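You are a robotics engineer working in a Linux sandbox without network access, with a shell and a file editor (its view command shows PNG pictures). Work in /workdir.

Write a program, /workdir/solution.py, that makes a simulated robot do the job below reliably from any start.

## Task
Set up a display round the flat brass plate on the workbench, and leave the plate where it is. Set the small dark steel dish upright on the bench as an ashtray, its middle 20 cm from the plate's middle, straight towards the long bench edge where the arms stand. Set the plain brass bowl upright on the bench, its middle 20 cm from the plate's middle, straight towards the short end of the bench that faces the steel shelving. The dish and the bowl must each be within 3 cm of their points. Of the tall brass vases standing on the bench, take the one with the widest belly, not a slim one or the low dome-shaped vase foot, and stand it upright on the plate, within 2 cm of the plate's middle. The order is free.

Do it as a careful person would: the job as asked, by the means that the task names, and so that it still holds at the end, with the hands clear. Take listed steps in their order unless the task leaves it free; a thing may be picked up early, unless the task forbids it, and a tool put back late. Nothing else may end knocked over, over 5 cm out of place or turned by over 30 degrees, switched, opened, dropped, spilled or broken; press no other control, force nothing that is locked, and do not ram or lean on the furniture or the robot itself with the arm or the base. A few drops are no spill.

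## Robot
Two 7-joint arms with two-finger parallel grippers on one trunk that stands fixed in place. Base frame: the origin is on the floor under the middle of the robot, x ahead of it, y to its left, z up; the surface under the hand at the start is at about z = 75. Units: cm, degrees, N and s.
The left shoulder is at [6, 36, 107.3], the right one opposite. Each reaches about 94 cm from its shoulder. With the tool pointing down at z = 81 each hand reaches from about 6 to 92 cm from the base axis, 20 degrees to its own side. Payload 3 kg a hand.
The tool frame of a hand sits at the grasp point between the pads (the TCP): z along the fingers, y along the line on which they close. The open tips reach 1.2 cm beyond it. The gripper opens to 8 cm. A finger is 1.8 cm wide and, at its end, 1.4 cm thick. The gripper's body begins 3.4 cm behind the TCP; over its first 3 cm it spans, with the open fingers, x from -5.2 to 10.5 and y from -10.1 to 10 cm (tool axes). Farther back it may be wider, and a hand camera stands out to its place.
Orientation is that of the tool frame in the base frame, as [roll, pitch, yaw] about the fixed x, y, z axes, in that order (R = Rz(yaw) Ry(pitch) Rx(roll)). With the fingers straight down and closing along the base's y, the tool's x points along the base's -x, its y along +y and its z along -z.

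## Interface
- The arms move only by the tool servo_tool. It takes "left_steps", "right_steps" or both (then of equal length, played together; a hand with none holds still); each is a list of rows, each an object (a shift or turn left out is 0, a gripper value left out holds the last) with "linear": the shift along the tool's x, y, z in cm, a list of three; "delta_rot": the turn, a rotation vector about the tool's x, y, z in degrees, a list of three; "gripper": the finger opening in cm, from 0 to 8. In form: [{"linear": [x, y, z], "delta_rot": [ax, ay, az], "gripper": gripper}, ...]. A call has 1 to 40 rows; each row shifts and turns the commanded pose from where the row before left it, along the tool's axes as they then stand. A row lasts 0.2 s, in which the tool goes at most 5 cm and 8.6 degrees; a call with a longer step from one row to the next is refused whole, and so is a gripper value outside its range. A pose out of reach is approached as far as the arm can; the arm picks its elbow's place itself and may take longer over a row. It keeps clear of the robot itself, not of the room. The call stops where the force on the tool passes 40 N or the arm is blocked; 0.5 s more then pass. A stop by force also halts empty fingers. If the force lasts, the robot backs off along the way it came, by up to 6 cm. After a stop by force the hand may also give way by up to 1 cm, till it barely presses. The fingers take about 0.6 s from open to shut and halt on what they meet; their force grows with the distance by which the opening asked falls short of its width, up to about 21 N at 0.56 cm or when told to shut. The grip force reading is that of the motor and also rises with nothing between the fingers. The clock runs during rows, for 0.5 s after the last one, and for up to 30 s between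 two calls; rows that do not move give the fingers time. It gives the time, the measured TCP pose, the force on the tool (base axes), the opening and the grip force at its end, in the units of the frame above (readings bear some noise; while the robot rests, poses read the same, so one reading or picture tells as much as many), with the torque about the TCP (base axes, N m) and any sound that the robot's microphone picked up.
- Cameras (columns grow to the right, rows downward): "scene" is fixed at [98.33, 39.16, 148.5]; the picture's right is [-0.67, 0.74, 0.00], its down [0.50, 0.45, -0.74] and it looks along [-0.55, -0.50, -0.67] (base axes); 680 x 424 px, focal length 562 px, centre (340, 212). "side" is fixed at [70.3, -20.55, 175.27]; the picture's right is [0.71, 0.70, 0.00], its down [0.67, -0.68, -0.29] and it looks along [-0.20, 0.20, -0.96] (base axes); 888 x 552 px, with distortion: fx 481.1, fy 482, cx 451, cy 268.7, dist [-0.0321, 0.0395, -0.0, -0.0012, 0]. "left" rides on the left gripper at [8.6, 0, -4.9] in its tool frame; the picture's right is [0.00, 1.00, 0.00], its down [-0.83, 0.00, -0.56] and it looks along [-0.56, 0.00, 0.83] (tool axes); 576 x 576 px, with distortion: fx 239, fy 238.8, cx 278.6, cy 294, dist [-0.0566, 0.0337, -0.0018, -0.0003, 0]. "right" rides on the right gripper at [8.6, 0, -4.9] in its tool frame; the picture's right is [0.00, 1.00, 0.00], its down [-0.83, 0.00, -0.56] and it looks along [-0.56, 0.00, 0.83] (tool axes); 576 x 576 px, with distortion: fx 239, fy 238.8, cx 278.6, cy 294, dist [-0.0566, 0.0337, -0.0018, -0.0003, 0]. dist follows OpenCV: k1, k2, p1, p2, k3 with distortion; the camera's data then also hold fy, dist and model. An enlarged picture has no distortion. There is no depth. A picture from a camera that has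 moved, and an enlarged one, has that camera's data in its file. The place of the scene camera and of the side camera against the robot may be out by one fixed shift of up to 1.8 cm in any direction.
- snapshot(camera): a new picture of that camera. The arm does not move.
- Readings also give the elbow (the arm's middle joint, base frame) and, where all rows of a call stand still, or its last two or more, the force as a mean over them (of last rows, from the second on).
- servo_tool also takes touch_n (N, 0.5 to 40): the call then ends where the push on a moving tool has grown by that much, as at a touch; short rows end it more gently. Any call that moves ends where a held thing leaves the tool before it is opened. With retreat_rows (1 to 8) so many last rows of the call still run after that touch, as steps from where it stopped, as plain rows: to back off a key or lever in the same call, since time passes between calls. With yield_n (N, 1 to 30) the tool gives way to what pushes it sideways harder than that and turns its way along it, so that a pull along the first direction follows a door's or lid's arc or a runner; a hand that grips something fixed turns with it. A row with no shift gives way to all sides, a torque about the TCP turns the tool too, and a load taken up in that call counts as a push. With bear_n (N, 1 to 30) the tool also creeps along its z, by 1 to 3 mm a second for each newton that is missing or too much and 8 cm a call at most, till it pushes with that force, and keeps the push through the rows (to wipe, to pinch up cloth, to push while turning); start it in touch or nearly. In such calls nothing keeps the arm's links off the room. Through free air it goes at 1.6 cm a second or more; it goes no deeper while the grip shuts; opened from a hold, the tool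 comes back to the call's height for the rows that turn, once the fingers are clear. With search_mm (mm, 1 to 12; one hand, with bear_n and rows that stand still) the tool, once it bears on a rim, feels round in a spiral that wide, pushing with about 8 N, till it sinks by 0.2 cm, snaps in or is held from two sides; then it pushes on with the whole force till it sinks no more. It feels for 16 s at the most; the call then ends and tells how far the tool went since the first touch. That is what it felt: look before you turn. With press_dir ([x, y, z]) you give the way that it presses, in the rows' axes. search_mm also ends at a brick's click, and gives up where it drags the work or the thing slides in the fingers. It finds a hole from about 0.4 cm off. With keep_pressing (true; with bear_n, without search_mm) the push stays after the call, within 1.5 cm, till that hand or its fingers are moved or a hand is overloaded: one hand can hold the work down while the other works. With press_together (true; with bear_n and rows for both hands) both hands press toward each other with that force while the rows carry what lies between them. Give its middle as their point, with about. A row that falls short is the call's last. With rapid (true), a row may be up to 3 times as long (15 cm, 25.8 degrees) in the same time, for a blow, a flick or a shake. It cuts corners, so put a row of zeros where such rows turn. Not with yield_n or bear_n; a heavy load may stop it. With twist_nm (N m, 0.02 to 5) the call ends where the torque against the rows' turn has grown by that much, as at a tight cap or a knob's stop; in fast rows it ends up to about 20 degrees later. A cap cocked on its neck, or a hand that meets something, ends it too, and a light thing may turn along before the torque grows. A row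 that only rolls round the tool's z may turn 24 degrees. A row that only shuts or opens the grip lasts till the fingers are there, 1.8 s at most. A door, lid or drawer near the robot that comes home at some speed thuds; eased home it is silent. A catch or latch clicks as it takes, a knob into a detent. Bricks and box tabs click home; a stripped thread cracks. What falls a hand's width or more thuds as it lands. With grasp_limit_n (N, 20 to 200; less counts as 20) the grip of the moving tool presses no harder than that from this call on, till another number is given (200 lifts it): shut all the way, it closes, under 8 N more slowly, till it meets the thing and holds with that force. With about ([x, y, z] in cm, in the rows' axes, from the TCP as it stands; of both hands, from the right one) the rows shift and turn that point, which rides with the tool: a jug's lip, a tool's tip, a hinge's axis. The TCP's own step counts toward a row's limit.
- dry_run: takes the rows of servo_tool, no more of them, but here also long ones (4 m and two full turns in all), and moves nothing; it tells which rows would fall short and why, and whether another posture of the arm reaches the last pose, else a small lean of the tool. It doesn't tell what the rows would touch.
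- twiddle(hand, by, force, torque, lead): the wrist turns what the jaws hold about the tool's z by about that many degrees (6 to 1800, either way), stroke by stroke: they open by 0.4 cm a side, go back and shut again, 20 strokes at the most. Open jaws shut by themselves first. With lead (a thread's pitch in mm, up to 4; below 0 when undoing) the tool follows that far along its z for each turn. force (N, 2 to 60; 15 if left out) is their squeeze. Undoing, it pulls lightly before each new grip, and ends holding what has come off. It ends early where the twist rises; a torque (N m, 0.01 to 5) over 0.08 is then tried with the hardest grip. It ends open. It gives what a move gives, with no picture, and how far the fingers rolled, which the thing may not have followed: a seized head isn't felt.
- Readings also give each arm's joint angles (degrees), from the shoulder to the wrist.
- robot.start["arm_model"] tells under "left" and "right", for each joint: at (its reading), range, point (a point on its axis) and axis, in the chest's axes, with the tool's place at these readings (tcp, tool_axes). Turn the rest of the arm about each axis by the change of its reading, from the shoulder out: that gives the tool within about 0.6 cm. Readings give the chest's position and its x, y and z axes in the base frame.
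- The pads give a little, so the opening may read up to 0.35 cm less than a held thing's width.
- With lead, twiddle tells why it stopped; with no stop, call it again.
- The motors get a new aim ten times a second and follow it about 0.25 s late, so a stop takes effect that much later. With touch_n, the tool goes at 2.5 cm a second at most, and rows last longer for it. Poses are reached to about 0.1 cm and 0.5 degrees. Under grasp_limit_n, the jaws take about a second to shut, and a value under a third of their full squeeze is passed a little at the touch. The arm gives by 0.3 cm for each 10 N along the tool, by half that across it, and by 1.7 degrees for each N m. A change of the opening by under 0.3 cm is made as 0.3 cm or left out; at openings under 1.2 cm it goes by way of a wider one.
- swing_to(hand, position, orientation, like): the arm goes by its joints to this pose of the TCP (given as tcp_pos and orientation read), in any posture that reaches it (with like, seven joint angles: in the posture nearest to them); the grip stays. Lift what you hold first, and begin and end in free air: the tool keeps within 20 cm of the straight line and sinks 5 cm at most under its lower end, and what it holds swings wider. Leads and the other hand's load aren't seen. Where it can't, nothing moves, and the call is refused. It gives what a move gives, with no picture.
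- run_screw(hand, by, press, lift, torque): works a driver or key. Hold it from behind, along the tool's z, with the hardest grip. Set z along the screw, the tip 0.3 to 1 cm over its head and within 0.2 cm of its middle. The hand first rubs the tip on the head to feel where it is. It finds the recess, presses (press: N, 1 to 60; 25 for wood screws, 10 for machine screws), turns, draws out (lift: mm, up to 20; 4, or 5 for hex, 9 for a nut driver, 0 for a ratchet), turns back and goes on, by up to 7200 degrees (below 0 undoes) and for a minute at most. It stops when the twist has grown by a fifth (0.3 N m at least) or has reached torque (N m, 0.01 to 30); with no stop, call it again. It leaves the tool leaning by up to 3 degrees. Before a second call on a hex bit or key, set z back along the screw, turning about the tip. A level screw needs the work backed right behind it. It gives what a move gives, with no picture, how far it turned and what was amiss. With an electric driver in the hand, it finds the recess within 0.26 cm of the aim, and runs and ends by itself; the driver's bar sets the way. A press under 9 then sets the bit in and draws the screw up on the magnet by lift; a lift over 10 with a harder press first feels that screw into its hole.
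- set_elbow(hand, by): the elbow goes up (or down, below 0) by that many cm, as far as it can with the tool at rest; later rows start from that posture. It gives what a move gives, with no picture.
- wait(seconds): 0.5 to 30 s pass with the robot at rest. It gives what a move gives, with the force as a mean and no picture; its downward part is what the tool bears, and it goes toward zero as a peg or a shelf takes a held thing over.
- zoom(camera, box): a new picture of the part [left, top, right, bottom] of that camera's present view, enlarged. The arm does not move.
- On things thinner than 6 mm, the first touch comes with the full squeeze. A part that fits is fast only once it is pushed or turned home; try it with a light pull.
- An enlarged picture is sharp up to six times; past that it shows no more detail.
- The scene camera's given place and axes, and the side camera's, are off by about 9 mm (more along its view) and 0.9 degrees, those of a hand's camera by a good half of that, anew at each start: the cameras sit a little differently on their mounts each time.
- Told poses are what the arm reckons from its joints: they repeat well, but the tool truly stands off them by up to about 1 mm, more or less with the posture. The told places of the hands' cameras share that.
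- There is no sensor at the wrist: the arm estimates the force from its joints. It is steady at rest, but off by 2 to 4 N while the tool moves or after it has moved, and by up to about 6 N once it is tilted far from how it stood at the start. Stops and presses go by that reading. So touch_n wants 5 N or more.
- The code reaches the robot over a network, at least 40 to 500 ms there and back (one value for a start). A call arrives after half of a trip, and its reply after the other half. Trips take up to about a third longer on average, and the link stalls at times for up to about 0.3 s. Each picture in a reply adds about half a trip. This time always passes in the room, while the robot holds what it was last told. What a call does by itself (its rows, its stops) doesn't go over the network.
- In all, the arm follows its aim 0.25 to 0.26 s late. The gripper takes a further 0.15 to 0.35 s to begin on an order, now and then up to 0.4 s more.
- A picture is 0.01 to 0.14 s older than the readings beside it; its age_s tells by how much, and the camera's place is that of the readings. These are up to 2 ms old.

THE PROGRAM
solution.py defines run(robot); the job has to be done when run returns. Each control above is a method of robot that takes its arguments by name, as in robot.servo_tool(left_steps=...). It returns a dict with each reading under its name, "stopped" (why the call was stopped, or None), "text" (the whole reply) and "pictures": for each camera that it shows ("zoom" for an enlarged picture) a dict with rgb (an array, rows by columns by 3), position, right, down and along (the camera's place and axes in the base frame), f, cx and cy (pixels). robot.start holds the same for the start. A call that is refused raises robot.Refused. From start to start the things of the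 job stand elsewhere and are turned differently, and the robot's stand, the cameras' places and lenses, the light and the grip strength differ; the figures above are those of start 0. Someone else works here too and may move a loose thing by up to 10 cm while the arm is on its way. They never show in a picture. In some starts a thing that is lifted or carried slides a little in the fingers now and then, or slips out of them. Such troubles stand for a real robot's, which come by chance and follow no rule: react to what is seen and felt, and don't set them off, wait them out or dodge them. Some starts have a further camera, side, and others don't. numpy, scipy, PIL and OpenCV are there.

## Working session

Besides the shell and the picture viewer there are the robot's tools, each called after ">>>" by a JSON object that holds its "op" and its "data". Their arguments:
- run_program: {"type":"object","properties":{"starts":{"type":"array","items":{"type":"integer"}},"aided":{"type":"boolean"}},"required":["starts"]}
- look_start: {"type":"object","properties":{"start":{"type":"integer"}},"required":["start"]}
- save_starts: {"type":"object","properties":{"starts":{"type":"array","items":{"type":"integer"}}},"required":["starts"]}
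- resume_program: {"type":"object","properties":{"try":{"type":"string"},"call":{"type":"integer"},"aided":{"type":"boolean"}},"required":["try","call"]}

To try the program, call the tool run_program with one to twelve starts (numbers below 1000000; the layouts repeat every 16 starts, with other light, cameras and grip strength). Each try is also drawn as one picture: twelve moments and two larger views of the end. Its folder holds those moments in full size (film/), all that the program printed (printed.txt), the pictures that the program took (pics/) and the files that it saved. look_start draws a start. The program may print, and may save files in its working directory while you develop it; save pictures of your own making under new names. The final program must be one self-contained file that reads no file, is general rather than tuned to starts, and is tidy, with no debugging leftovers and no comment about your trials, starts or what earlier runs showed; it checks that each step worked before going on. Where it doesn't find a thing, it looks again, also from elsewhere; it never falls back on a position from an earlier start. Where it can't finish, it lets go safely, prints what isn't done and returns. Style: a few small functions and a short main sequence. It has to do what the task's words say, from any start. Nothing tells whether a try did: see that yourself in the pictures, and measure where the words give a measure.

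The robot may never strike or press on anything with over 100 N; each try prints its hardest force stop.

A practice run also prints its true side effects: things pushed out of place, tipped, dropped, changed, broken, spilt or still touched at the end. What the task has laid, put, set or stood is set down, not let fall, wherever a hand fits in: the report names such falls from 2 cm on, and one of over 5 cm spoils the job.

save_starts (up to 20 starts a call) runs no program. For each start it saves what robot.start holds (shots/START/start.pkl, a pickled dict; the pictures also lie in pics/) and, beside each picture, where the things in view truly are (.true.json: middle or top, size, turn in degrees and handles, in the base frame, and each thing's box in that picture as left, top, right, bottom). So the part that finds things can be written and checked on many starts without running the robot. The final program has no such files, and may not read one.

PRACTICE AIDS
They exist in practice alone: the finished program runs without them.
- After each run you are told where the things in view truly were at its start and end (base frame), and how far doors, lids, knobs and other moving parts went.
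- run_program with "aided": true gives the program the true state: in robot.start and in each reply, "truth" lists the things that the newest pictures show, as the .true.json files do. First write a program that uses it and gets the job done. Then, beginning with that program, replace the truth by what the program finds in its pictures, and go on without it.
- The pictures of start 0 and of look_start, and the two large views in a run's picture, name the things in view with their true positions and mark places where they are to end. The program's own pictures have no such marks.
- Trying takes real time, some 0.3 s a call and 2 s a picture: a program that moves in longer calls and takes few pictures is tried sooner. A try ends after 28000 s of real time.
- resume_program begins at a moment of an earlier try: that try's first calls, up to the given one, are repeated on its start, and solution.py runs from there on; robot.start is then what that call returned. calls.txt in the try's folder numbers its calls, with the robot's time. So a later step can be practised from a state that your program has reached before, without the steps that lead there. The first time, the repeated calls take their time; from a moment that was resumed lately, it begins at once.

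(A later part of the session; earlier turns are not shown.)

>>> {"op": "run_program", "data": {"starts": [0,1,2,5,6,7,10,15], "aided": true}}

```text
start 0: the program ran to its end; ended at 70 s after 50 calls; force stops 0; side effects: none; picture: runs/011_start0/film.png
truly, at the start (base frame, cm): dark steel dish middle [37.3, -9.2, 76.1], turned -96.0 degrees; workbench left end top [47.0, -2.0, 75.0], turned -90.0 degrees; plain brass bowl middle [55.5, -20.1, 78.0], turned -99.0 degrees; wide brass vase middle [74.3, -16.8, 90.6], turned 146.0 degrees; plain brass plate middle [55.0, 6.2, 76.0], turned -90.0 degrees; red-banded punch middle [41.1, -37.7, 81.9], turned 45.0 degrees; blue-banded punch middle [41.5, -42.1, 81.9], turned 88.0 degrees; green-banded punch middle [41.5, -46.3, 81.9], turned 143.0 degrees; wooden-handled scriber middle [49.6, -46.8, 75.6], turned -87.0 degrees; wooden punch block middle [41.5, -44.0, 77.7], turned -90.0 degrees; large brass vase foot middle [77.4, -47.8, 84.8], turned -70.0 degrees
truly, at the end (base frame, cm): dark steel dish middle [37.3, -9.2, 76.1], turned -96.0 degrees; workbench left end top [47.0, -2.0, 75.0], turned -90.0 degrees; plain brass bowl middle [54.8, 26.2, 78.0], turned -108.0 degrees; wide brass vase middle [74.3, -16.8, 90.6], turned 146.0 degrees; plain brass plate middle [55.0, 6.2, 76.0], turned -90.0 degrees; blue-banded punch middle [41.5, -42.1, 81.9], turned 88.0 degrees; red-banded punch middle [41.1, -37.7, 81.9], turned 45.0 degrees; green-banded punch middle [41.5, -46.3, 81.9], turned 143.0 degrees; wooden punch block middle [41.5, -44.0, 77.7], turned -90.0 degrees

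start 1: the program ran to its end; ended at 80 s after 44 calls; force stops 0; side effects: none; picture: runs/011_start1/film.png
truly, at the start (base frame, cm): dark steel dish middle [41.1, -4.8, 76.1], turned 162.0 degrees; workbench left end top [52.0, -7.0, 75.0], turned -90.0 degrees; plain brass bowl middle [46.9, -27.4, 78.0], turned -171.0 degrees; wide brass vase middle [80.8, -27.3, 90.6], turned 2.0 degrees; plain brass plate middle [64.4, 1.2, 76.0], turned -90.0 degrees; red-banded punch middle [46.1, -42.7, 81.9], turned 45.0 degrees; blue-banded punch middle [46.5, -47.1, 81.9], turned 88.0 degrees; green-banded punch middle [46.5, -51.3, 81.9], turned 143.0 degrees; wooden punch block middle [46.5, -49.0, 77.7], turned -90.0 degrees; wooden-handled scriber middle [54.6, -51.8, 75.6], turned -87.0 degrees
truly, at the end (base frame, cm): dark steel dish middle [41.1, -4.8, 76.1], turned 162.0 degrees; workbench left end top [52.0, -7.0, 75.0], turned -90.0 degrees; plain brass bowl middle [64.2, 21.2, 78.0], turned -165.0 degrees; wide brass vase middle [80.8, -27.3, 90.6], turned 2.0 degrees; plain brass plate middle [64.4, 1.2, 76.0], turned -90.0 degrees; red-banded punch middle [46.1, -42.7, 81.9], turned 45.0 degrees; blue-banded punch middle [46.5, -47.1, 81.9], turned 88.0 degrees; green-banded punch middle [46.5, -51.3, 81.9], turned 143.0 degrees; wooden punch block middle [46.5, -49.0, 77.7], turned -90.0 degrees

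start 2: the program ran to its end; ended at 70 s after 47 calls; force stops 0; side effects: none; picture: runs/011_start2/film.png
truly, at the start (base frame, cm): dark steel dish middle [41.0, -13.0, 76.1], turned -90.0 degrees; workbench left end top [52.0, -2.0, 75.0], turned -90.0 degrees; plain brass bowl middle [52.0, -24.0, 78.0], turned -90.0 degrees; wide brass vase middle [72.1, -15.5, 90.6], turned -15.0 degrees; plain brass plate middle [63.0, 7.0, 76.0], turned -90.0 degrees; red-banded punch middle [46.1, -37.7, 81.9], turned 45.0 degrees; blue-banded punch middle [46.5, -42.1, 81.9], turned 88.0 degrees; green-banded punch middle [46.5, -46.3, 81.9], turned 143.0 degrees; wooden punch block middle [46.5, -44.0, 77.7], turned -90.0 degrees; wooden-handled scriber middle [54.6, -46.8, 75.6], turned -87.0 degrees
truly, at the end (base frame, cm): dark steel dish middle [41.0, -13.0, 76.1], turned -90.0 degrees; workbench left end top [52.0, -2.0, 75.0], turned -90.0 degrees; plain brass bowl middle [62.7, 27.0, 78.0], turned -92.0 degrees; wide brass vase middle [72.1, -15.5, 90.6], turned -15.0 degrees; plain brass plate middle [63.0, 7.0, 76.0], turned -90.0 degrees; blue-banded punch middle [46.5, -42.1, 81.9], turned 88.0 degrees; red-banded punch middle [46.1, -37.7, 81.9], turned 45.0 degrees; green-banded punch middle [46.5, -46.3, 81.9], turned 143.0 degrees; wooden punch block middle [46.5, -44.0, 77.7], turned -90.0 degrees

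start 5: the program ran to its end; ended at 61 s after 44 calls; force stops 0; side effects: none; picture: runs/011_start5/film.png
truly, at the start (base frame, cm): dark steel dish middle [47.2, 3.3, 76.1], turned 48.0 degrees; workbench left end top [57.0, -2.0, 75.0], turned -90.0 degrees; plain brass bowl middle [46.8, -21.8, 78.0], turned 100.0 degrees; wide brass vase middle [79.0, -13.2, 90.6], turned -28.0 degrees; plain brass plate middle [70.5, 6.0, 76.0], turned -90.0 degrees; red-banded punch middle [51.1, -37.7, 81.9], turned 45.0 degrees; blue-banded punch middle [51.5, -42.1, 81.9], turned 88.0 degrees; green-banded punch middle [51.5, -46.3, 81.9], turned 143.0 degrees
truly, at the end (base frame, cm): dark steel dish middle [47.2, 3.3, 76.1], turned 48.0 degrees; workbench left end top [57.0, -2.0, 75.0], turned -90.0 degrees; plain brass bowl middle [70.5, 26.0, 78.0], turned 82.0 degrees; wide brass vase middle [79.0, -13.2, 90.6], turned -28.0 degrees; plain brass plate middle [70.5, 6.0, 76.0], turned -90.0 degrees; red-banded punch middle [51.1, -37.7, 81.9], turned 45.0 degrees; blue-banded punch middle [51.5, -42.1, 81.9], turned 88.0 degrees; green-banded punch middle [51.5, -46.3, 81.9], turned 143.0 degrees; wooden punch block middle [51.5, -44.0, 77.7], turned -90.0 degrees

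start 6: the program ran to its end; ended at 66 s after 44 calls; force stops 0; side effects: none; picture: runs/011_start6/film.png
truly, at the start (base frame, cm): dark steel dish middle [43.8, 13.5, 76.1], turned 48.0 degrees; workbench left end top [57.0, 3.0, 75.0], turned -90.0 degrees; plain brass bowl middle [45.5, -8.6, 78.0], turned 90.0 degrees; wide brass vase middle [80.9, -17.0, 90.6], turned -161.0 degrees; plain brass plate middle [68.5, 9.9, 76.0], turned -90.0 degrees; red-banded punch middle [51.1, -32.7, 81.9], turned 45.0 degrees; blue-banded punch middle [51.5, -37.1, 81.9], turned 88.0 degrees; green-banded punch middle [51.5, -41.3, 81.9], turned 143.0 degrees; wooden punch block middle [51.5, -39.0, 77.7], turned -90.0 degrees; wooden-handled scriber middle [59.6, -41.8, 75.6], turned -87.0 degrees
truly, at the end (base frame, cm): dark steel dish middle [43.8, 13.5, 76.1], turned 48.0 degrees; workbench left end top [57.0, 3.0, 75.0], turned -90.0 degrees; plain brass bowl middle [68.7, 29.8, 78.0], turned 90.0 degrees; wide brass vase middle [80.9, -17.0, 90.6], turned -161.0 degrees; plain brass plate middle [68.5, 9.9, 76.0], turned -90.0 degrees; green-banded punch middle [51.5, -41.3, 81.9], turned 143.0 degrees; blue-banded punch middle [51.5, -37.1, 81.9], turned 88.0 degrees; red-banded punch middle [51.1, -32.7, 81.9], turned 45.0 degrees; wooden punch block middle [51.5, -39.0, 77.7], turned -90.0 degrees

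start 7: the program ran to its end; ended at 65 s after 44 calls; force stops 0; side effects: none; picture: runs/011_start7/film.png
truly, at the start (base frame, cm): dark steel dish middle [34.8, -2.5, 76.1], turned 156.0 degrees; workbench left end top [47.0, -2.0, 75.0], turned -90.0 degrees; plain brass bowl middle [47.0, -24.0, 78.0], turned -90.0 degrees; wide brass vase middle [72.2, -18.7, 90.6], turned 180.0 degrees; plain brass plate middle [58.2, 0.2, 76.0], turned -90.0 degrees; red-banded punch middle [41.1, -37.7, 81.9], turned 45.0 degrees; blue-banded punch middle [41.5, -42.1, 81.9], turned 88.0 degrees; green-banded punch middle [41.5, -46.3, 81.9], turned 143.0 degrees; wooden-handled scriber middle [49.6, -46.8, 75.6], turned -87.0 degrees; wooden punch block middle [41.5, -44.0, 77.7], turned -90.0 degrees; large brass vase foot middle [77.4, -47.8, 84.8], turned -70.0 degrees
truly, at the end (base frame, cm): dark steel dish middle [34.8, -2.5, 76.1], turned 156.0 degrees; workbench left end top [47.0, -2.0, 75.0], turned -90.0 degrees; plain brass bowl middle [58.2, 20.1, 78.0], turned -108.0 degrees; wide brass vase middle [72.2, -18.7, 90.6], turned 180.0 degrees; plain brass plate middle [58.2, 0.2, 76.0], turned -90.0 degrees; blue-banded punch middle [41.5, -42.1, 81.9], turned 88.0 degrees; red-banded punch middle [41.1, -37.7, 81.9], turned 45.0 degrees; green-banded punch middle [41.5, -46.3, 81.9], turned 143.0 degrees; wooden punch block middle [41.5, -44.0, 77.7], turned -90.0 degrees

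start 10: the program ran to its end; ended at 74 s after 44 calls; force stops 0; side effects: none; picture: runs/011_start10/film.png
truly, at the start (base frame, cm): dark steel dish middle [48.5, 13.7, 76.1], turned 60.0 degrees; workbench left end top [57.0, 3.0, 75.0], turned -90.0 degrees; plain brass bowl middle [57.0, -19.0, 78.0], turned -90.0 degrees; wide brass vase middle [76.5, -16.3, 90.6], turned 58.0 degrees; plain brass plate middle [70.6, 3.7, 76.0], turned -90.0 degrees; red-banded punch middle [51.1, -32.7, 81.9], turned 45.0 degrees; blue-banded punch middle [51.5, -37.1, 81.9], turned 88.0 degrees; green-banded punch middle [51.5, -41.3, 81.9], turned 143.0 degrees; wooden punch block middle [51.5, -39.0, 77.7], turned -90.0 degrees; wooden-handled scriber middle [59.6, -41.8, 75.6], turned -87.0 degrees; large brass vase foot middle [87.4, -42.8, 84.8], turned -70.0 degrees
truly, at the end (base frame, cm): dark steel dish middle [48.5, 13.7, 76.1], turned 60.0 degrees; workbench left end top [57.0, 3.0, 75.0], turned -90.0 degrees; plain brass bowl middle [70.5, 23.9, 78.0], turned -108.0 degrees; wide brass vase middle [76.5, -16.3, 90.6], turned 58.0 degrees; plain brass plate middle [70.6, 3.7, 76.0], turned -90.0 degrees; green-banded punch middle [51.5, -41.3, 81.9], turned 143.0 degrees; blue-banded punch middle [51.5, -37.1, 81.9], turned 88.0 degrees; red-banded punch middle [51.1, -32.7, 81.9], turned 45.0 degrees; wooden punch block middle [51.5, -39.0, 77.7], turned -90.0 degrees

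start 15: the program ran to its end; ended at 66 s after 44 calls; force stops 0; side effects: none; picture: runs/011_start15/film.png
truly, at the start (base frame, cm): dark steel dish middle [40.9, 12.5, 76.1], turned 8.0 degrees; workbench left end top [47.0, 3.0, 75.0], turned -90.0 degrees; plain brass bowl middle [39.1, -17.9, 78.0], turned -79.0 degrees; wide brass vase middle [70.1, -16.9, 90.6], turned -73.0 degrees; plain brass plate middle [60.3, 2.5, 76.0], turned -90.0 degrees; red-banded punch middle [41.1, -32.7, 81.9], turned 45.0 degrees; blue-banded punch middle [41.5, -37.1, 81.9], turned 88.0 degrees; green-banded punch middle [41.5, -41.3, 81.9], turned 143.0 degrees; wooden-handled scriber middle [49.6, -41.8, 75.6], turned -87.0 degrees; wooden punch block middle [41.5, -39.0, 77.7], turned -90.0 degrees; large brass vase foot middle [77.4, -42.8, 84.8], turned -70.0 degrees
truly, at the end (base frame, cm): dark steel dish middle [40.9, 12.5, 76.1], turned 8.0 degrees; workbench left end top [47.0, 3.0, 75.0], turned -90.0 degrees; plain brass bowl middle [60.1, 22.4, 78.0], turned -73.0 degrees; wide brass vase middle [70.1, -16.9, 90.6], turned -73.0 degrees; plain brass plate middle [60.3, 2.5, 76.0], turned -90.0 degrees; green-banded punch middle [41.5, -41.3, 81.9], turned 143.0 degrees; blue-banded punch middle [41.5, -37.1, 81.9], turned 88.0 degrees; red-banded punch middle [41.1, -32.7, 81.9], turned 45.0 degrees; wooden punch block middle [41.5, -39.0, 77.7], turned -90.0 degrees
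```

```bash
cd /workdir && ls && cat vis.py
```

```text
__pycache__
act.py
act_v1.py
aided1.py
common.py
dev.py
exp1.py
exp_h.txt
faults.py
fitshape.py
lib.py
mounts.pkl
mounts2.pkl
padfit.py
pics
rep.py
runs
shots
solution.py
start0
t1.py
t2.py
t3.py
t4.py
t5.py
t6.py
v
vis.py
import cv2
import numpy as np
from scipy.interpolate import interp1d
from scipy.ndimage import map_coordinates, maximum_filter
from scipy.optimize import least_squares
from scipy.spatial.transform import Rotation, Slerp

UP = np.array([0.0, 0.0, 1.0])
# Radius and height of each thing, cm.
SIZE = {"plate": (10.6, 2.0), "bowl": (7.24, 5.96), "dish": (5.35, 2.2), "vase": (5.0, 31.3)}
# Heights and radii along the wide-bellied vase.
PROFILE = ([3.2, 5, 6.5, 8, 9.5, 11, 12.5, 14, 15.5, 17, 18.5, 20, 21, 21.8, 23.2, 24.6, 27, 28.5, 29.3, 30.3],
           [2.8, 3.35, 3.8, 4.25, 4.66, 4.92, 5.0, 4.76, 4.14, 3.06, 1.98, 1.42, 1.65, 1.6, 1.95, 1.4, 1.5, 1.8, 2.1, 2.8])
# Edges of a dark finger pad, from the middle of its face: both ends and the outward direction.
PAD = [([0.9, 0.15, 0.76], [0.9, 0.75, 0.76], [0, 0, 1]), ([0.9, 0.95, -0.55], [0.9, 0.95, 0.6], [0, 1, 0]),
       ([0.6, 0.78, -0.8], [-0.7, 0.8, -0.8], [0, 1, 0]), ([-0.9, 0.15, -0.71], [-0.9, 0.7, -0.71], [0, 0, -1])]


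def unit(v):
    return v / np.linalg.norm(v, axis=-1, keepdims=True)


def heading(degrees):
    a = np.radians(degrees)
    return np.stack([np.cos(a), np.sin(a), 0 * a], -1)


def rotation(vector):
    return cv2.Rodrigues(np.radians(np.asarray(vector, float)))[0]


class View:
    """A hand camera's picture, with one map for each thing in which that thing is brighter than its surroundings."""

    def __init__(self, picture, mount):
        self.picture, self.mount = picture, mount
        self.axes = np.stack([picture[k] for k in ("right", "down", "along")], 1)
        log = np.log(cv2.GaussianBlur(picture["rgb"].astype(np.float32), (0, 0), 0.8) + 10)
        light, yellow = log.mean(2), log[..., :2].mean(2) - log[..., 2]
        shiny = yellow + 0.3 * light
        self.maps = {"vase": yellow, "plate": shiny, "bowl": shiny, "dish": -0.5 * light - yellow,
                     "pad": -light, "bench": light}

    @property
    def eye(self):
        return self.picture["position"] + self.axes @ self.mount[:3]

    def project(self, points):
        p = self.picture
        q = (points - self.eye) @ (self.axes @ rotation(self.mount[3:]))
        x, y = (np.clip(q[..., i] / np.maximum(q[..., 2], 1e-3), -2, 2) for i in (0, 1))
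        k1, k2, p1, p2, k3 = p.get("dist", np.zeros(5))
        r = x * x + y * y
        gain = 1 + r * (k1 + r * (k2 + r * k3))
        u = x * gain + 2 * p1 * x * y + p2 * (r + 2 * x * x)
        v = y * gain + 2 * p2 * x * y + p1 * (r + 2 * y * y)
        return np.stack([p["f"] * u + p["cx"], p.get("fy", p["f"]) * v + p["cy"]], -1)

    def sample(self, name, pixels):
        return map_coordinates(self.maps[name], [pixels[..., 1] - 0.5, pixels[..., 0] - 0.5], order=1, cval=np.nan)


def silhouette(name, eye):
    """Outline points and outward normals of an upright thing at the origin, for eyes of shape (..., 1, 3)."""
    if name != "vase":
        out = heading(np.arange(0, 360, 6))
        points = SIZE[name][0] * out + SIZE[name][1] * UP
        return points, unit(np.cross(np.cross(UP, out), eye - points))
    h = np.tile(np.r_[5:20:0.75, 21:30:0.75], 2)
    r = np.interp(h, *PROFILE)
    slope = (np.interp(h + 0.4, *PROFILE) - np.interp(h - 0.4, *PROFILE)) / 0.8
    cosine = (r - slope * (h - eye[..., 2])) / np.hypot(eye[..., 0], eye[..., 1] + 1e-6)
    sides = np.repeat([1, -1], len(h) // 2)
    out = heading(np.degrees(np.arctan2(eye[..., 1], eye[..., 0]) + sides * np.arccos(np.clip(cosine, -1, 1))))
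    return out * r[:, None] + np.outer(h, UP), unit(out - np.outer(slope, UP))


def lean(places):
    """The rotation matrices of places (..., 5): a foot's position and its tilt about x and y."""
    tilts = np.reshape(places[..., 3:], (-1, 2)) @ np.eye(2, 3)
    return Rotation.from_rotvec(tilts, degrees=True).as_matrix().reshape(*places.shape[:-1], 3, 3)


def middle(name, place):
    return place[:3] + lean(place) @ UP * SIZE[name][1] / 2


def moved(place, pivot, shift, turn):
    axis = turn @ lean(place) @ UP
    tilt = np.cross(UP, axis)[..., :2] / np.sinc(np.arccos(np.clip(axis[..., 2:], 0, 1)) / np.pi)
    return np.concatenate([pivot + shift + turn @ (place[:3] - pivot), np.degrees(tilt)], -1)


def outline(name, places, view):
    feet, turn = places[..., None, :3], lean(places)
    points, normals = silhouette(name, (view.eye - feet) @ turn)
    back = np.swapaxes(turn, -1, -2)
    return view, name, feet + points @ back, normals @ back


def contrast(view, name, points, normals, gap):
    """How well outlines (..., n, 3) part bright from dark: 1 at best, 0 where there is nothing."""
    step = view.sample(name, view.project(points - gap * normals)) - view.sample(name, view.project(points + gap * normals))
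    seen = np.isfinite(step).sum(-1)
    return np.nansum(np.tanh(step / 0.15), -1) / np.maximum(seen, 0.6 * step.shape[-1])


def score(name, places, view, gap=0.5):
    return contrast(*outline(name, places, view), gap)


def anneal(cost, size, count):
    """The vector of about unit size with the least cost, from ever closer samples."""
    random, best = np.random.default_rng(0), np.zeros(size)
    for scale in (1.5, 0.8, 0.5, 0.25, 0.1):
        samples = best + random.normal(size=(count, size)) * scale * random.uniform(size=(count, 1))
        best = samples[np.argmin(cost(samples, scale))]
    return best


def hunt(name, views, guess, pivot, spread):
    """The best-fitting place near the guess, shifted and turned about the pivot, and how well it fits."""
    def places(samples):
        motion = samples * spread
        return moved(guess, pivot, motion[..., :3], Rotation.from_rotvec(motion[..., 3:], degrees=True).as_matrix())
    def fit(samples, scale):
        return np.mean([score(name, places(samples), view, 0.2 + 0.3 * scale) for view in views], 0)
    best = anneal(lambda samples, scale: 0.01 * (samples ** 2).sum(1) - fit(samples, scale), 6, 3000)
    best, _ = align(lambda v: [outline(name, places(v), view) for view in views], np.zeros(6), np.ones(6), (0.5, 0.3), best)
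    return places(best), fit(best, 0.5)


def find_edges(view, name, points, normals, reach):
    """The strongest edge across each outline point within reach (cm): its pixel, the direction across, found, seen."""
    pixels = view.project(points)
    across = (view.project(points + 0.05 * normals) - pixels) / 0.05
    scale = np.median(np.linalg.norm(across, axis=1))
    across = unit(across + 1e-9)
    span = np.clip(reach * scale, 2.5, 40) + 1.5
    offsets = np.arange(-span, span, 0.25)
    line = view.sample(name, pixels[:, None] + offsets[:, None] * across[:, None])
    drop = np.nan_to_num(line[:, :-12] - line[:, 12:])
    best = drop.argmax(1)
    seen = np.isfinite(line).all(1)
    found = seen & (drop.max(1) > 0.06) & (best > 0) & (best < drop.shape[1] - 1)
    weight = 1 if name == "pad" else 1 / np.hypot(1, 0.12 * scale)
    return pixels + offsets[best + 6, None] * across, weight * across, found, seen


def align(model, guess, spread, reaches=(0.8, 0.4, 0.2), start=None):
    """Fit the values that model(values) turns into outlines. Returns them and each outline's share on an edge."""
    def misses(values):
        return [((view.project(points) - edge) * across).sum(1)[found]
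                for (view, _, points, _), (edge, across, found, _) in zip(model(values), edges)]

    values = np.array(guess if start is None else start, float)
    for reach in reaches:
        edges = [find_edges(*item, reach) for item in model(values)]
        def residuals(v):
            m = np.concatenate(misses(v))
            return np.r_[m / (1 + (m / (4 * reach + .4)) ** 2) ** 0.35, (v - guess) / spread]
        values = least_squares(residuals, values, x_scale=spread, max_nfev=12).x
    return values, [(np.abs(m) < 1.5).sum() / max(e[3].sum(), 0.5 * len(e[3])) for m, e in zip(misses(values), edges)]


def pad_outline(tcp, axes, opening):
    points = np.vstack([np.linspace(a, b, 8) for a, b, _ in PAD]) + [0, opening / 2, 0]
    normals = np.repeat([n for _, _, n in PAD], 8, 0)
    points, normals = (np.vstack([a, a * [1, -1, 1]]) for a in (points, normals))
    return tcp + points @ axes.T, normals @ axes.T


def grid(*ranges):
    return np.stack(np.meshgrid(*ranges, indexing="ij"), -1)


def mount_from_pads(view, points, normals):
    shifts = grid(*[np.arange(-2, 2.01, 0.2)] * 3).reshape(-1, 3)
    scores = contrast(view, "pad", points - (shifts @ view.axes.T)[:, None], normals, 0.15)
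    scores -= 0.02 * (shifts ** 2).sum(1)
    def model(mount):
        view.mount[:] = mount
        return [(view, "pad", points, normals)]
    view.mount[:], (share,) = align(model, np.r_[shifts[scores.argmax()], 0, 0, 0], np.r_[[1.0] * 3, [0.3] * 3], (0.25, 0.12, 0.05))
    return scores.max(), share
```

```bash
cd /workdir && cat act.py
```

```text
from vis import *

BENCH_HEIGHT = 75.0     # nominal; measured again in the first survey
DISPLAY_RADIUS = 20.0
CARRY_STEP = 1.4        # per row
TRAVEL_HEIGHT = 44.0    # of an empty hand: clears the vase
TOLERANCE = {"bowl": 1.8, "dish": 1.8, "vase": 1.3}
# Grasp point (distance from the axis, height) and the tool's lean from upright; the opening before and while
# holding; squeeze; stand-offs to look from; carrying height and stride; how far it may shift and turn in the fingers.
GRASP = {"bowl": dict(out=6.4, up=4.6, lean=17.5, opening=4, held=(0.12, 1.8), squeeze=30, looks=(12, 5),
                      lift=4.7, stride=9, play=(0.2, 0.2, 0.8, 6, 6, 8)),
         "dish": dict(out=5.0, up=2.15, lean=20.0, opening=3, held=(0.12, 1.8), squeeze=30, looks=(12, 5),
                      lift=4.0, stride=9, play=(0.2, 0.2, 0.4, 12, 12, 8)),
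         "vase": dict(out=0.1, up=21.5, lean=75.0, opening=8, held=(2.3, 6.5), squeeze=200, looks=(22, 13, 6),
                      lift=6.0, stride=4, play=(0.2, 0.2, 2.5, 4, 4, 0))}
# Balls (x, y, z, radius in the tool frame) that cover fingers, body, wrist and camera.
HAND = np.array([[0, y, z, 2.4] for y in (-8, -4, 0, 4, 8) for z in (-5.7, -8)] + [[0, 0, z, 6] for z in (-14, -21, -28)]
                + [[0, 7, -13, 4], [0, -7, -13, 4], [-4.2, 0, -6.6, 2.3], [9.6, 0, -6.7, 2.2], [0, 2, 0, 1.5], [0, -2, 0, 1.5]])
DOWN = np.diag([-1.0, 1.0, -1.0])
# Where the left hand looks from (x, y, turn, tip upwards); the right hand mirrors it.
STANCES = [(46, 22, 0, 0), (58, 28, -55, 0), (60, 18, -15, 0)]
WATCH = (44, 42, -45, 18)


class Setback(Exception):
    """A step did not work out; the bench is surveyed again."""


def rows_through(poses, step, turn=8.0):
    rows = []
    for (start, axes), (end, end_axes) in zip(poses, poses[1:]):
        swing = Rotation.from_matrix(axes.T @ end_axes).as_rotvec(degrees=True)
        count = max(1, int(np.ceil(max(np.linalg.norm(end - start) / step, np.linalg.norm(swing) / turn))))
        for _ in range(count):
            rows.append({"linear": ((end - start) @ axes / count).tolist(), "delta_rot": (swing / count).tolist()})
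            axes = axes @ rotation(swing / count)
    return rows


class Arm:
    def __init__(self, robot, name):
        self.robot, self.name, self.state = robot, name, robot.start
        self.side = 1 if name == "left" else -1
        self.shoulder = np.add(robot.start["chest position"], robot.start["arm_model"][name]["point"][0])
        self.mount = np.zeros(6)

    def read(self, key):
        return np.array(self.state[f"{self.name}_{key}"])

    @property
    def pose(self):
        return self.read("tcp_pos"), Rotation.from_euler("xyz", self.read("orientation"), degrees=True).as_matrix()

    def play(self, rows, **options):
        for i in range(0, len(rows), 40):
            self.state = self.robot.servo_tool(**{f"{self.name}_steps": rows[i:i + 40]}, **options)
            if self.state["stopped"]:
                break

    def go(self, *poses, step=4.0):
        self.play(rows_through([self.pose, *poses], step, min(8.0, 3 * step)))
        tcp, axes = self.pose
        if self.state["stopped"] or np.linalg.norm(tcp - poses[-1][0]) > 1.5 or np.trace(axes.T @ poses[-1][1]) < 2.99:
            raise Setback(f"the {self.name} hand did not get there ({self.state['stopped'] or 'out of reach'})")

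    def feel(self, pose, step, force=8):
        """Go slowly till something is touched; returns how far short of the pose that was."""
        self.play(rows_through([self.pose, pose], step), touch_n=force)
        return np.linalg.norm(self.pose[0] - pose[0])

    def grip(self, opening, **options):
        self.play([{"gripper": opening}], **options)

    def reaches(self, *poses):
        reply = self.robot.dry_run(**{f"{self.name}_steps": rows_through([self.pose, *poses], 100, 45)})
        return "fall short" not in reply["text"]

    def look(self):
        return View(self.robot.snapshot(camera=self.name)["pictures"][self.name], self.mount)


def shifted(pose, by):
    return pose[0] + by, pose[1]


def backed(pose, by):
    return shifted(pose, -by * pose[1][:, 2])


def at_height(pose, z):
    return shifted(pose, (z - pose[0][2]) * UP)


def grasp_pose(name, place, yaw, side):
    """The vase is taken by its neck from the side; the bowl and the dish by the wall on one side of the tool."""
    grasp = GRASP[name]
    if name == "vase":
        out, tip = np.array([-1.0, 0, 0]), rotation([0, -grasp["lean"], 0])
    else:
        out, tip = np.array([0.0, side, 0]), rotation([-side * grasp["lean"], 0, 0])
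    turn = lean(place) @ rotation(yaw * UP)
    return place[:3] + turn @ (grasp["out"] * out + grasp["up"] * UP), turn @ tip @ DOWN


class Display:
    def __init__(self, robot):
        self.arms = [Arm(robot, "left"), Arm(robot, "right")]
        self.bench = BENCH_HEIGHT
        self.bench_yaw = None
        self.places, self.seen, self.set_down = {}, set(), set()

    # Seeing

    def take_stance(self, x, y, yaw, tip, arms):
        for arm in arms:
            axes = rotation(arm.side * yaw * UP) @ rotation([0, -tip, 0]) @ DOWN
            arm.go((np.array([x, arm.side * y, self.bench + TRAVEL_HEIGHT + 2]), axes))

    def find(self, name, views, near=None, within=2.5):
        """The thing's place, or None: anywhere on the bench, or within reach of a known place."""
        if near is None:
            places = grid(np.arange(22, 100, 0.6), np.arange(-58, 55, 0.6), [self.bench], [0], [0])
        else:
            places = near + grid(*[np.arange(-within, within, 0.3)] * 2, [0], [0], [0])
        places = places[:, :, 0, 0, 0]
        maps = np.array([score(name, places, view) for view in views])
        scores = np.sort(maximum_filter(maps, (1, 3, 3)) + 0.1 * maps, 0)[-2:].mean(0) / 1.1
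        guess, fit = places[np.unravel_index(scores.argmax(), scores.shape)], scores.max()
        place, _ = align(lambda p: [outline(name, p, view) for view in views], guess, [2, 2, 0.03, 0.05, 0.05])
        NOTE("find", name, len(views), place, fit)
        return place if fit > 0.62 else None

    def calibrate(self, views):
        names, mounts = list(self.places), [arm.mount for arm in self.arms]
        pads = [(view, "pad", *view.pads) for view in views]
        def model(values):
            mounts[0][:], mounts[1][:] = values[:6], values[6:12]
            self.bench = values[12]
            self.places = {name: np.r_[xy, self.bench, 0, 0] for name, xy in zip(names, values[13:].reshape(-1, 2))}
            return pads + [outline(name, self.places[name], view) for name in names for view in views]
        guess = np.r_[mounts[0], mounts[1], self.bench, np.ravel([self.places[name][:2] for name in names])]
        values, shares = align(model, guess, np.r_[[0.5] * 12, 0.1, [2] * 2 * len(names)], (1.2, 0.6, 0.2))
        model(values)
        NOTE("calib", values, np.array(shares))

    def measure_bench(self, views):
        """The turn of the bench: the long edge by the robot and the short end on its left are at right angles."""
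        yaws, run = np.arange(-20, 20.1, 0.5), np.arange(-30, 30.0, 1.5)
        def edge(normal, offsets):
            middle = np.array([55, 0, self.bench])
            points = middle + offsets[:, None, None] * normal + run[:, None] * np.cross(UP, normal)
            return sum(contrast(view, "bench", points, normal, 0.6) for view in views).max()
        scores = [edge(-heading(yaw), np.arange(10, 36, 0.3)) + edge(heading(yaw + 90), np.arange(20, 60, 0.3)) for yaw in yaws]
        self.bench_yaw = yaws[np.argmax(scores)]
        NOTE("bench", self.bench_yaw, np.max(scores), np.median(scores))

    def survey(self):
        first, views = self.bench_yaw is None, []
        for arm in self.arms:
            if arm.pose[0][2] < self.bench + TRAVEL_HEIGHT - 2:
                arm.go(at_height(arm.pose, self.bench + TRAVEL_HEIGHT))
            if arm.read("gripper_width") < 7.5:
                arm.grip(8)
        for stance in STANCES:
            self.take_stance(*stance, sorted(self.arms, key=lambda arm: arm.side * arm.pose[0][1]))
            for arm in self.arms:
                view = arm.look()
                view.pads = pad_outline(*arm.pose, arm.read("gripper_width"))
                if first and len(views) < 2:
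                    NOTE("pads", mount_from_pads(view, *view.pads))
                views.append(view)
            if first and len(views) < 4:
                continue
            found = {name: self.find(name, views) for name in SIZE}
            self.seen = {name for name in found if found[name] is not None}
            self.places.update({name: found[name] for name in self.seen})
            if len(self.seen) == len(SIZE):
                break
        if first:
            self.calibrate(views)
            self.measure_bench(views)
        NOTE("survey", self.places)

    # Planning

    def goal(self, name):
        offset = {"bowl": heading(self.bench_yaw + 90), "dish": -heading(self.bench_yaw), "vase": 0 * UP}[name]
        foot = self.places["plate"][:3] + DISPLAY_RADIUS * offset
        return np.r_[foot[:2], self.bench + (0.4 if name == "vase" else 0), 0, 0]

    def undone(self):
        return [name for name in TOLERANCE if name not in self.seen & self.set_down
                or np.linalg.norm((self.places[name] - self.goal(name))[:2]) > TOLERANCE[name]]

    def clearance(self, balls, things):
        """The least gap between balls (..., n, 4) and things on the bench, taken as cylinders."""
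        gaps = [np.maximum(np.linalg.norm(balls[..., :2] - place[:2], axis=-1) - SIZE[name][0],
                           balls[..., 2] - place[2] - SIZE[name][1]) - balls[..., 3]
                for name, place in self.places.items() if name in things]
        return np.min(gaps + [np.full(balls.shape[:-1], 99.0)], 0).min(-1)

    def hand_balls(self, pose):
        return np.c_[pose[0] + HAND[:, :3] @ pose[1].T, HAND[:, 3]]

    def grasp_cost(self, arm, name, place, yaw, side):
        pose = grasp_pose(name, place, yaw, side)
        gap = min(self.clearance(self.hand_balls(backed(pose, by)), set(SIZE) - {name}) for by in (0, 6, GRASP[name]["looks"][0]))
        wrist = (backed(pose, 21)[0] if name != "vase" else place[:3]) - arm.shoulder
        reach, twist = np.hypot(*wrist[:2]), yaw - np.degrees(np.arctan2(wrist[1], wrist[0]))
        if name == "vase":
            strain = 0.2 * abs(twist + arm.side * 42) + (5 if arm.side > 0 else 0)
        else:
            strain = max(0, reach - 68) + 0.5 * max(0, 42 - reach) + 0.1 * max(0, abs(twist) - 70) + 0.02 * abs(yaw) + (side < 0) * 2
        return strain + 3 * max(0, 4 - gap) + (100 if gap < 0.8 else 0)

    def plans(self, arm, name):
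        """The side of the wall and the tool's turns at both ends, those with most room and least strain first."""
        plans, yaws = [], np.arange(-120, 121, 10)
        for side in (1,) if name == "vase" else (1, -1):
            pick, put = ([self.grasp_cost(arm, name, place, yaw, side) for yaw in yaws]
                         for place in (self.places[name], self.goal(name)))
            costs = np.add.outer(pick, put) + 0.02 * np.abs(np.subtract.outer(yaws, yaws))
            plans += [(row.min(), side, yaw, yaws[row.argmin()]) for yaw, row in zip(yaws, costs)]
        return sorted(plans)[:6]

    def choose_grasp(self, name):
        """The arm to work with, the one that watches from the side, and a plan that is in reach."""
        high, stand_off = self.bench + TRAVEL_HEIGHT, GRASP[name]["looks"][0]
        for arm in sorted(self.arms, key=lambda arm: self.plans(arm, name)[0][0]):
            watcher = self.arms[arm is self.arms[0]]
            self.take_stance(*WATCH, [watcher])
            for cost, side, yaw, goal_yaw in self.plans(arm, name):
                pick, put = grasp_pose(name, self.places[name], yaw, side), grasp_pose(name, self.goal(name), goal_yaw, side)
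                NOTE("plan", name, cost, arm.name, side, yaw, goal_yaw)
                if cost < 100 and arm.reaches(at_height(backed(pick, stand_off), high), pick, put, at_height(backed(put, 14), high)):
                    return arm, watcher, side, yaw, goal_yaw
        raise Setback(f"no grasp of the {name} is in reach")

    def route(self, name, start, end):
        """Carrying poses that keep clear of tall things, round the plate, and well on the bench."""
        foot, others = self.places[name][:3], set(self.places) - {name}
        load = np.array([[*foot, SIZE[name][0]]])
        balls = np.vstack([self.hand_balls(start), self.hand_balls((start[0], end[1])), load])
        front = min(0, self.goal("dish")[0] - foot[0])
        def paths(bends):
            corners = np.linspace(0, (end[0] - start[0]) @ np.eye(3, 4), 4) + np.pad(15 * bends.reshape(-1, 2, 2), [(0, 0), (1, 1), (0, 2)])
            return interp1d(range(4), corners, axis=1)(np.linspace(0, 3, 31))
        def cost(bends, _):
            path = paths(bends)
            def crowding(balls, things, room):
                return np.maximum(0, room - self.clearance(balls + path[:, :, None], things)).sum(1)
            return (np.sqrt(30 * (np.diff(path, axis=1) ** 2).sum((1, 2))) + 5 * np.maximum(0, front - path[..., 0]).sum(1)
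                    + 5 * crowding(balls, others & {"vase", "bowl"}, 4) + 0.3 * crowding(load, others & {"dish"}, 0)
                    + 5 * (name != "vase") * crowding(load, {"plate"}, 1))
        path = paths(anneal(cost, 4, 500))[0]
        NOTE("via", path[[10, 20], :2] + foot[:2], [self.clearance(load + path[:, None], {n}).min().round(1) for n in sorted(others)])
        length = np.r_[0, np.linalg.norm(np.diff(path, axis=0), axis=1).cumsum()]
        shares = np.linspace(0, 1, int(length[-1] / CARRY_STEP) + 2)
        points = start[0] + interp1d(length / length[-1], path[:, :3], axis=0)(shares)
        return list(zip(points, Slerp([0, 1], Rotation.from_matrix([start[1], end[1]]))(shares).as_matrix()))

    # Handling

    def approach(self, arm, name, side, yaw):
        """Bring the open fingers round the thing, looking again on the way."""
        grasp = GRASP[name]
        pose = grasp_pose(name, self.places[name], yaw, side)
        arm.go(at_height(backed(pose, grasp["looks"][0]), self.bench + TRAVEL_HEIGHT))
        arm.grip(grasp["opening"], grasp_limit_n=grasp["squeeze"])
        for stand_off in grasp["looks"]:
            arm.go(backed(pose, stand_off), step=4 if stand_off == grasp["looks"][0] else 2)
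            place = self.find(name, [arm.look()], self.places[name])
            if place is None:
                arm.go(backed(pose, grasp["looks"][0]))
                raise Setback(f"the {name} is no longer where it was")
            self.places[name] = place
            pose = grasp_pose(name, place, yaw, side)
        short = arm.feel(pose, 1.0)
        NOTE("short", short)
        if short > 0.8:
            arm.go(backed(arm.pose, grasp["looks"][0]), step=2)
            raise Setback(f"the hand met something short of the {name}")

    def move(self, name):
        arm, watcher, side, yaw, goal_yaw = self.choose_grasp(name)
        self.approach(arm, name, side, yaw)
        self.set_down.discard(name)
        load, goal = Load(name, self.places[name], arm, watcher), self.goal(name)
        try:
            start = shifted(arm.pose, GRASP[name]["lift"] * UP)
            end = at_height(grasp_pose(name, goal, goal_yaw, side), start[0][2])
            load.carry(self.route(name, start, end))
            load.put(goal)
            self.set_down.add(name)
        finally:
            load.release(self.bench)


class Load:
    """A thing in the fingers of one arm, while the other arm's camera watches."""

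    def __init__(self, name, place, arm, watcher):
        self.name, self.place, self.arm, self.watcher = name, place, arm, watcher
        self.grasp, self.down = GRASP[name], True
        arm.grip(0)
        self.taken_at = arm.pose

    @property
    def held(self):
        return self.grasp["held"][0] < self.arm.read("gripper_width") < self.grasp["held"][1]

    def as_taken(self):
        (tcp, axes), (old_tcp, old_axes) = self.arm.pose, self.taken_at
        return moved(self.place, old_tcp, tcp - old_tcp, axes @ old_axes.T)

    def locate(self):
        if not self.held:
            raise Setback(f"the {self.name} is not in the fingers")
        views = [self.arm.look(), self.watcher.look()]
        place, fit = hunt(self.name, views, self.as_taken(), self.arm.pose[0], self.grasp["play"])
        NOTE("track", self.name, place, fit, place - self.as_taken(), self.as_taken())
        return place if fit > 0.48 else self.as_taken()

    def carry(self, poses):
        """Go from pose to pose, higher by as much as the thing has slid down in the fingers."""
        if not self.held:
            raise Setback(f"the fingers missed the {self.name}")
        self.down = False
        self.arm.go(poses[0], step=0.7)
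        level, stride = poses[0][0][2], self.grasp["stride"]
        for i in range(1, len(poses), stride):
            height = level + max(0, self.as_taken()[2] - self.locate()[2] - 0.5)
            self.arm.go(*[at_height(pose, height) for pose in poses[i - 1:i + stride]], step=1.1 * CARRY_STEP)

    def lower(self, surface):
        """Sink till two touches agree, or till the thing must be down."""
        floor = shifted(self.arm.pose, (surface - 0.5 - self.as_taken()[2]) * UP)
        left = self.arm.feel(floor, 0.4)
        while left > 0.8 and left - (left := self.arm.feel(floor, 0.2)) > 0.5:
            pass
        NOTE("short", left)
        self.down = True

    def put(self, goal):
        """Bring the foot over the goal and lower it; the vase has to stand there straight before it is let go."""
        place = self.locate()
        for _ in range(4):
            tcp, axes = self.arm.pose
            share = max(0, 1 - 2 / (np.hypot(*place[3:]) + 1e-6)) if self.name == "vase" else 0
            turn = rotation([*-share * place[3:], 0])
            miss = goal[:3] - middle(self.name, moved(place, tcp, 0, turn))
            self.arm.go((tcp + miss * [1, 1, 0], turn @ axes), step=0.7)
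            self.lower(goal[2])
            place = self.locate()
            if self.name != "vase" or np.hypot(*place[3:]) < 5 and np.linalg.norm((place - goal)[:2]) < 1.5:
                return
            self.down = False
            self.arm.go(shifted(self.arm.pose, 2.5 * UP), step=0.7)
            place = self.locate()
        raise Setback(f"the {self.name} would not stand straight")

    def release(self, surface):
        if self.held and not self.down:
            self.lower(surface)
        self.arm.grip(self.grasp["opening"])
        self.arm.go(backed(self.arm.pose, 14), step=2)


def run(robot):
    display = Display(robot)
    for _ in range(12):
        try:
            display.survey()
            todo = [name for name in display.undone() if name in display.seen and "plate" in display.places]
            if not todo:
                break
            display.move(todo[0])
        except Setback as setback:
            print(setback)
    if display.undone():
        print("Not done:", display.undone())
```

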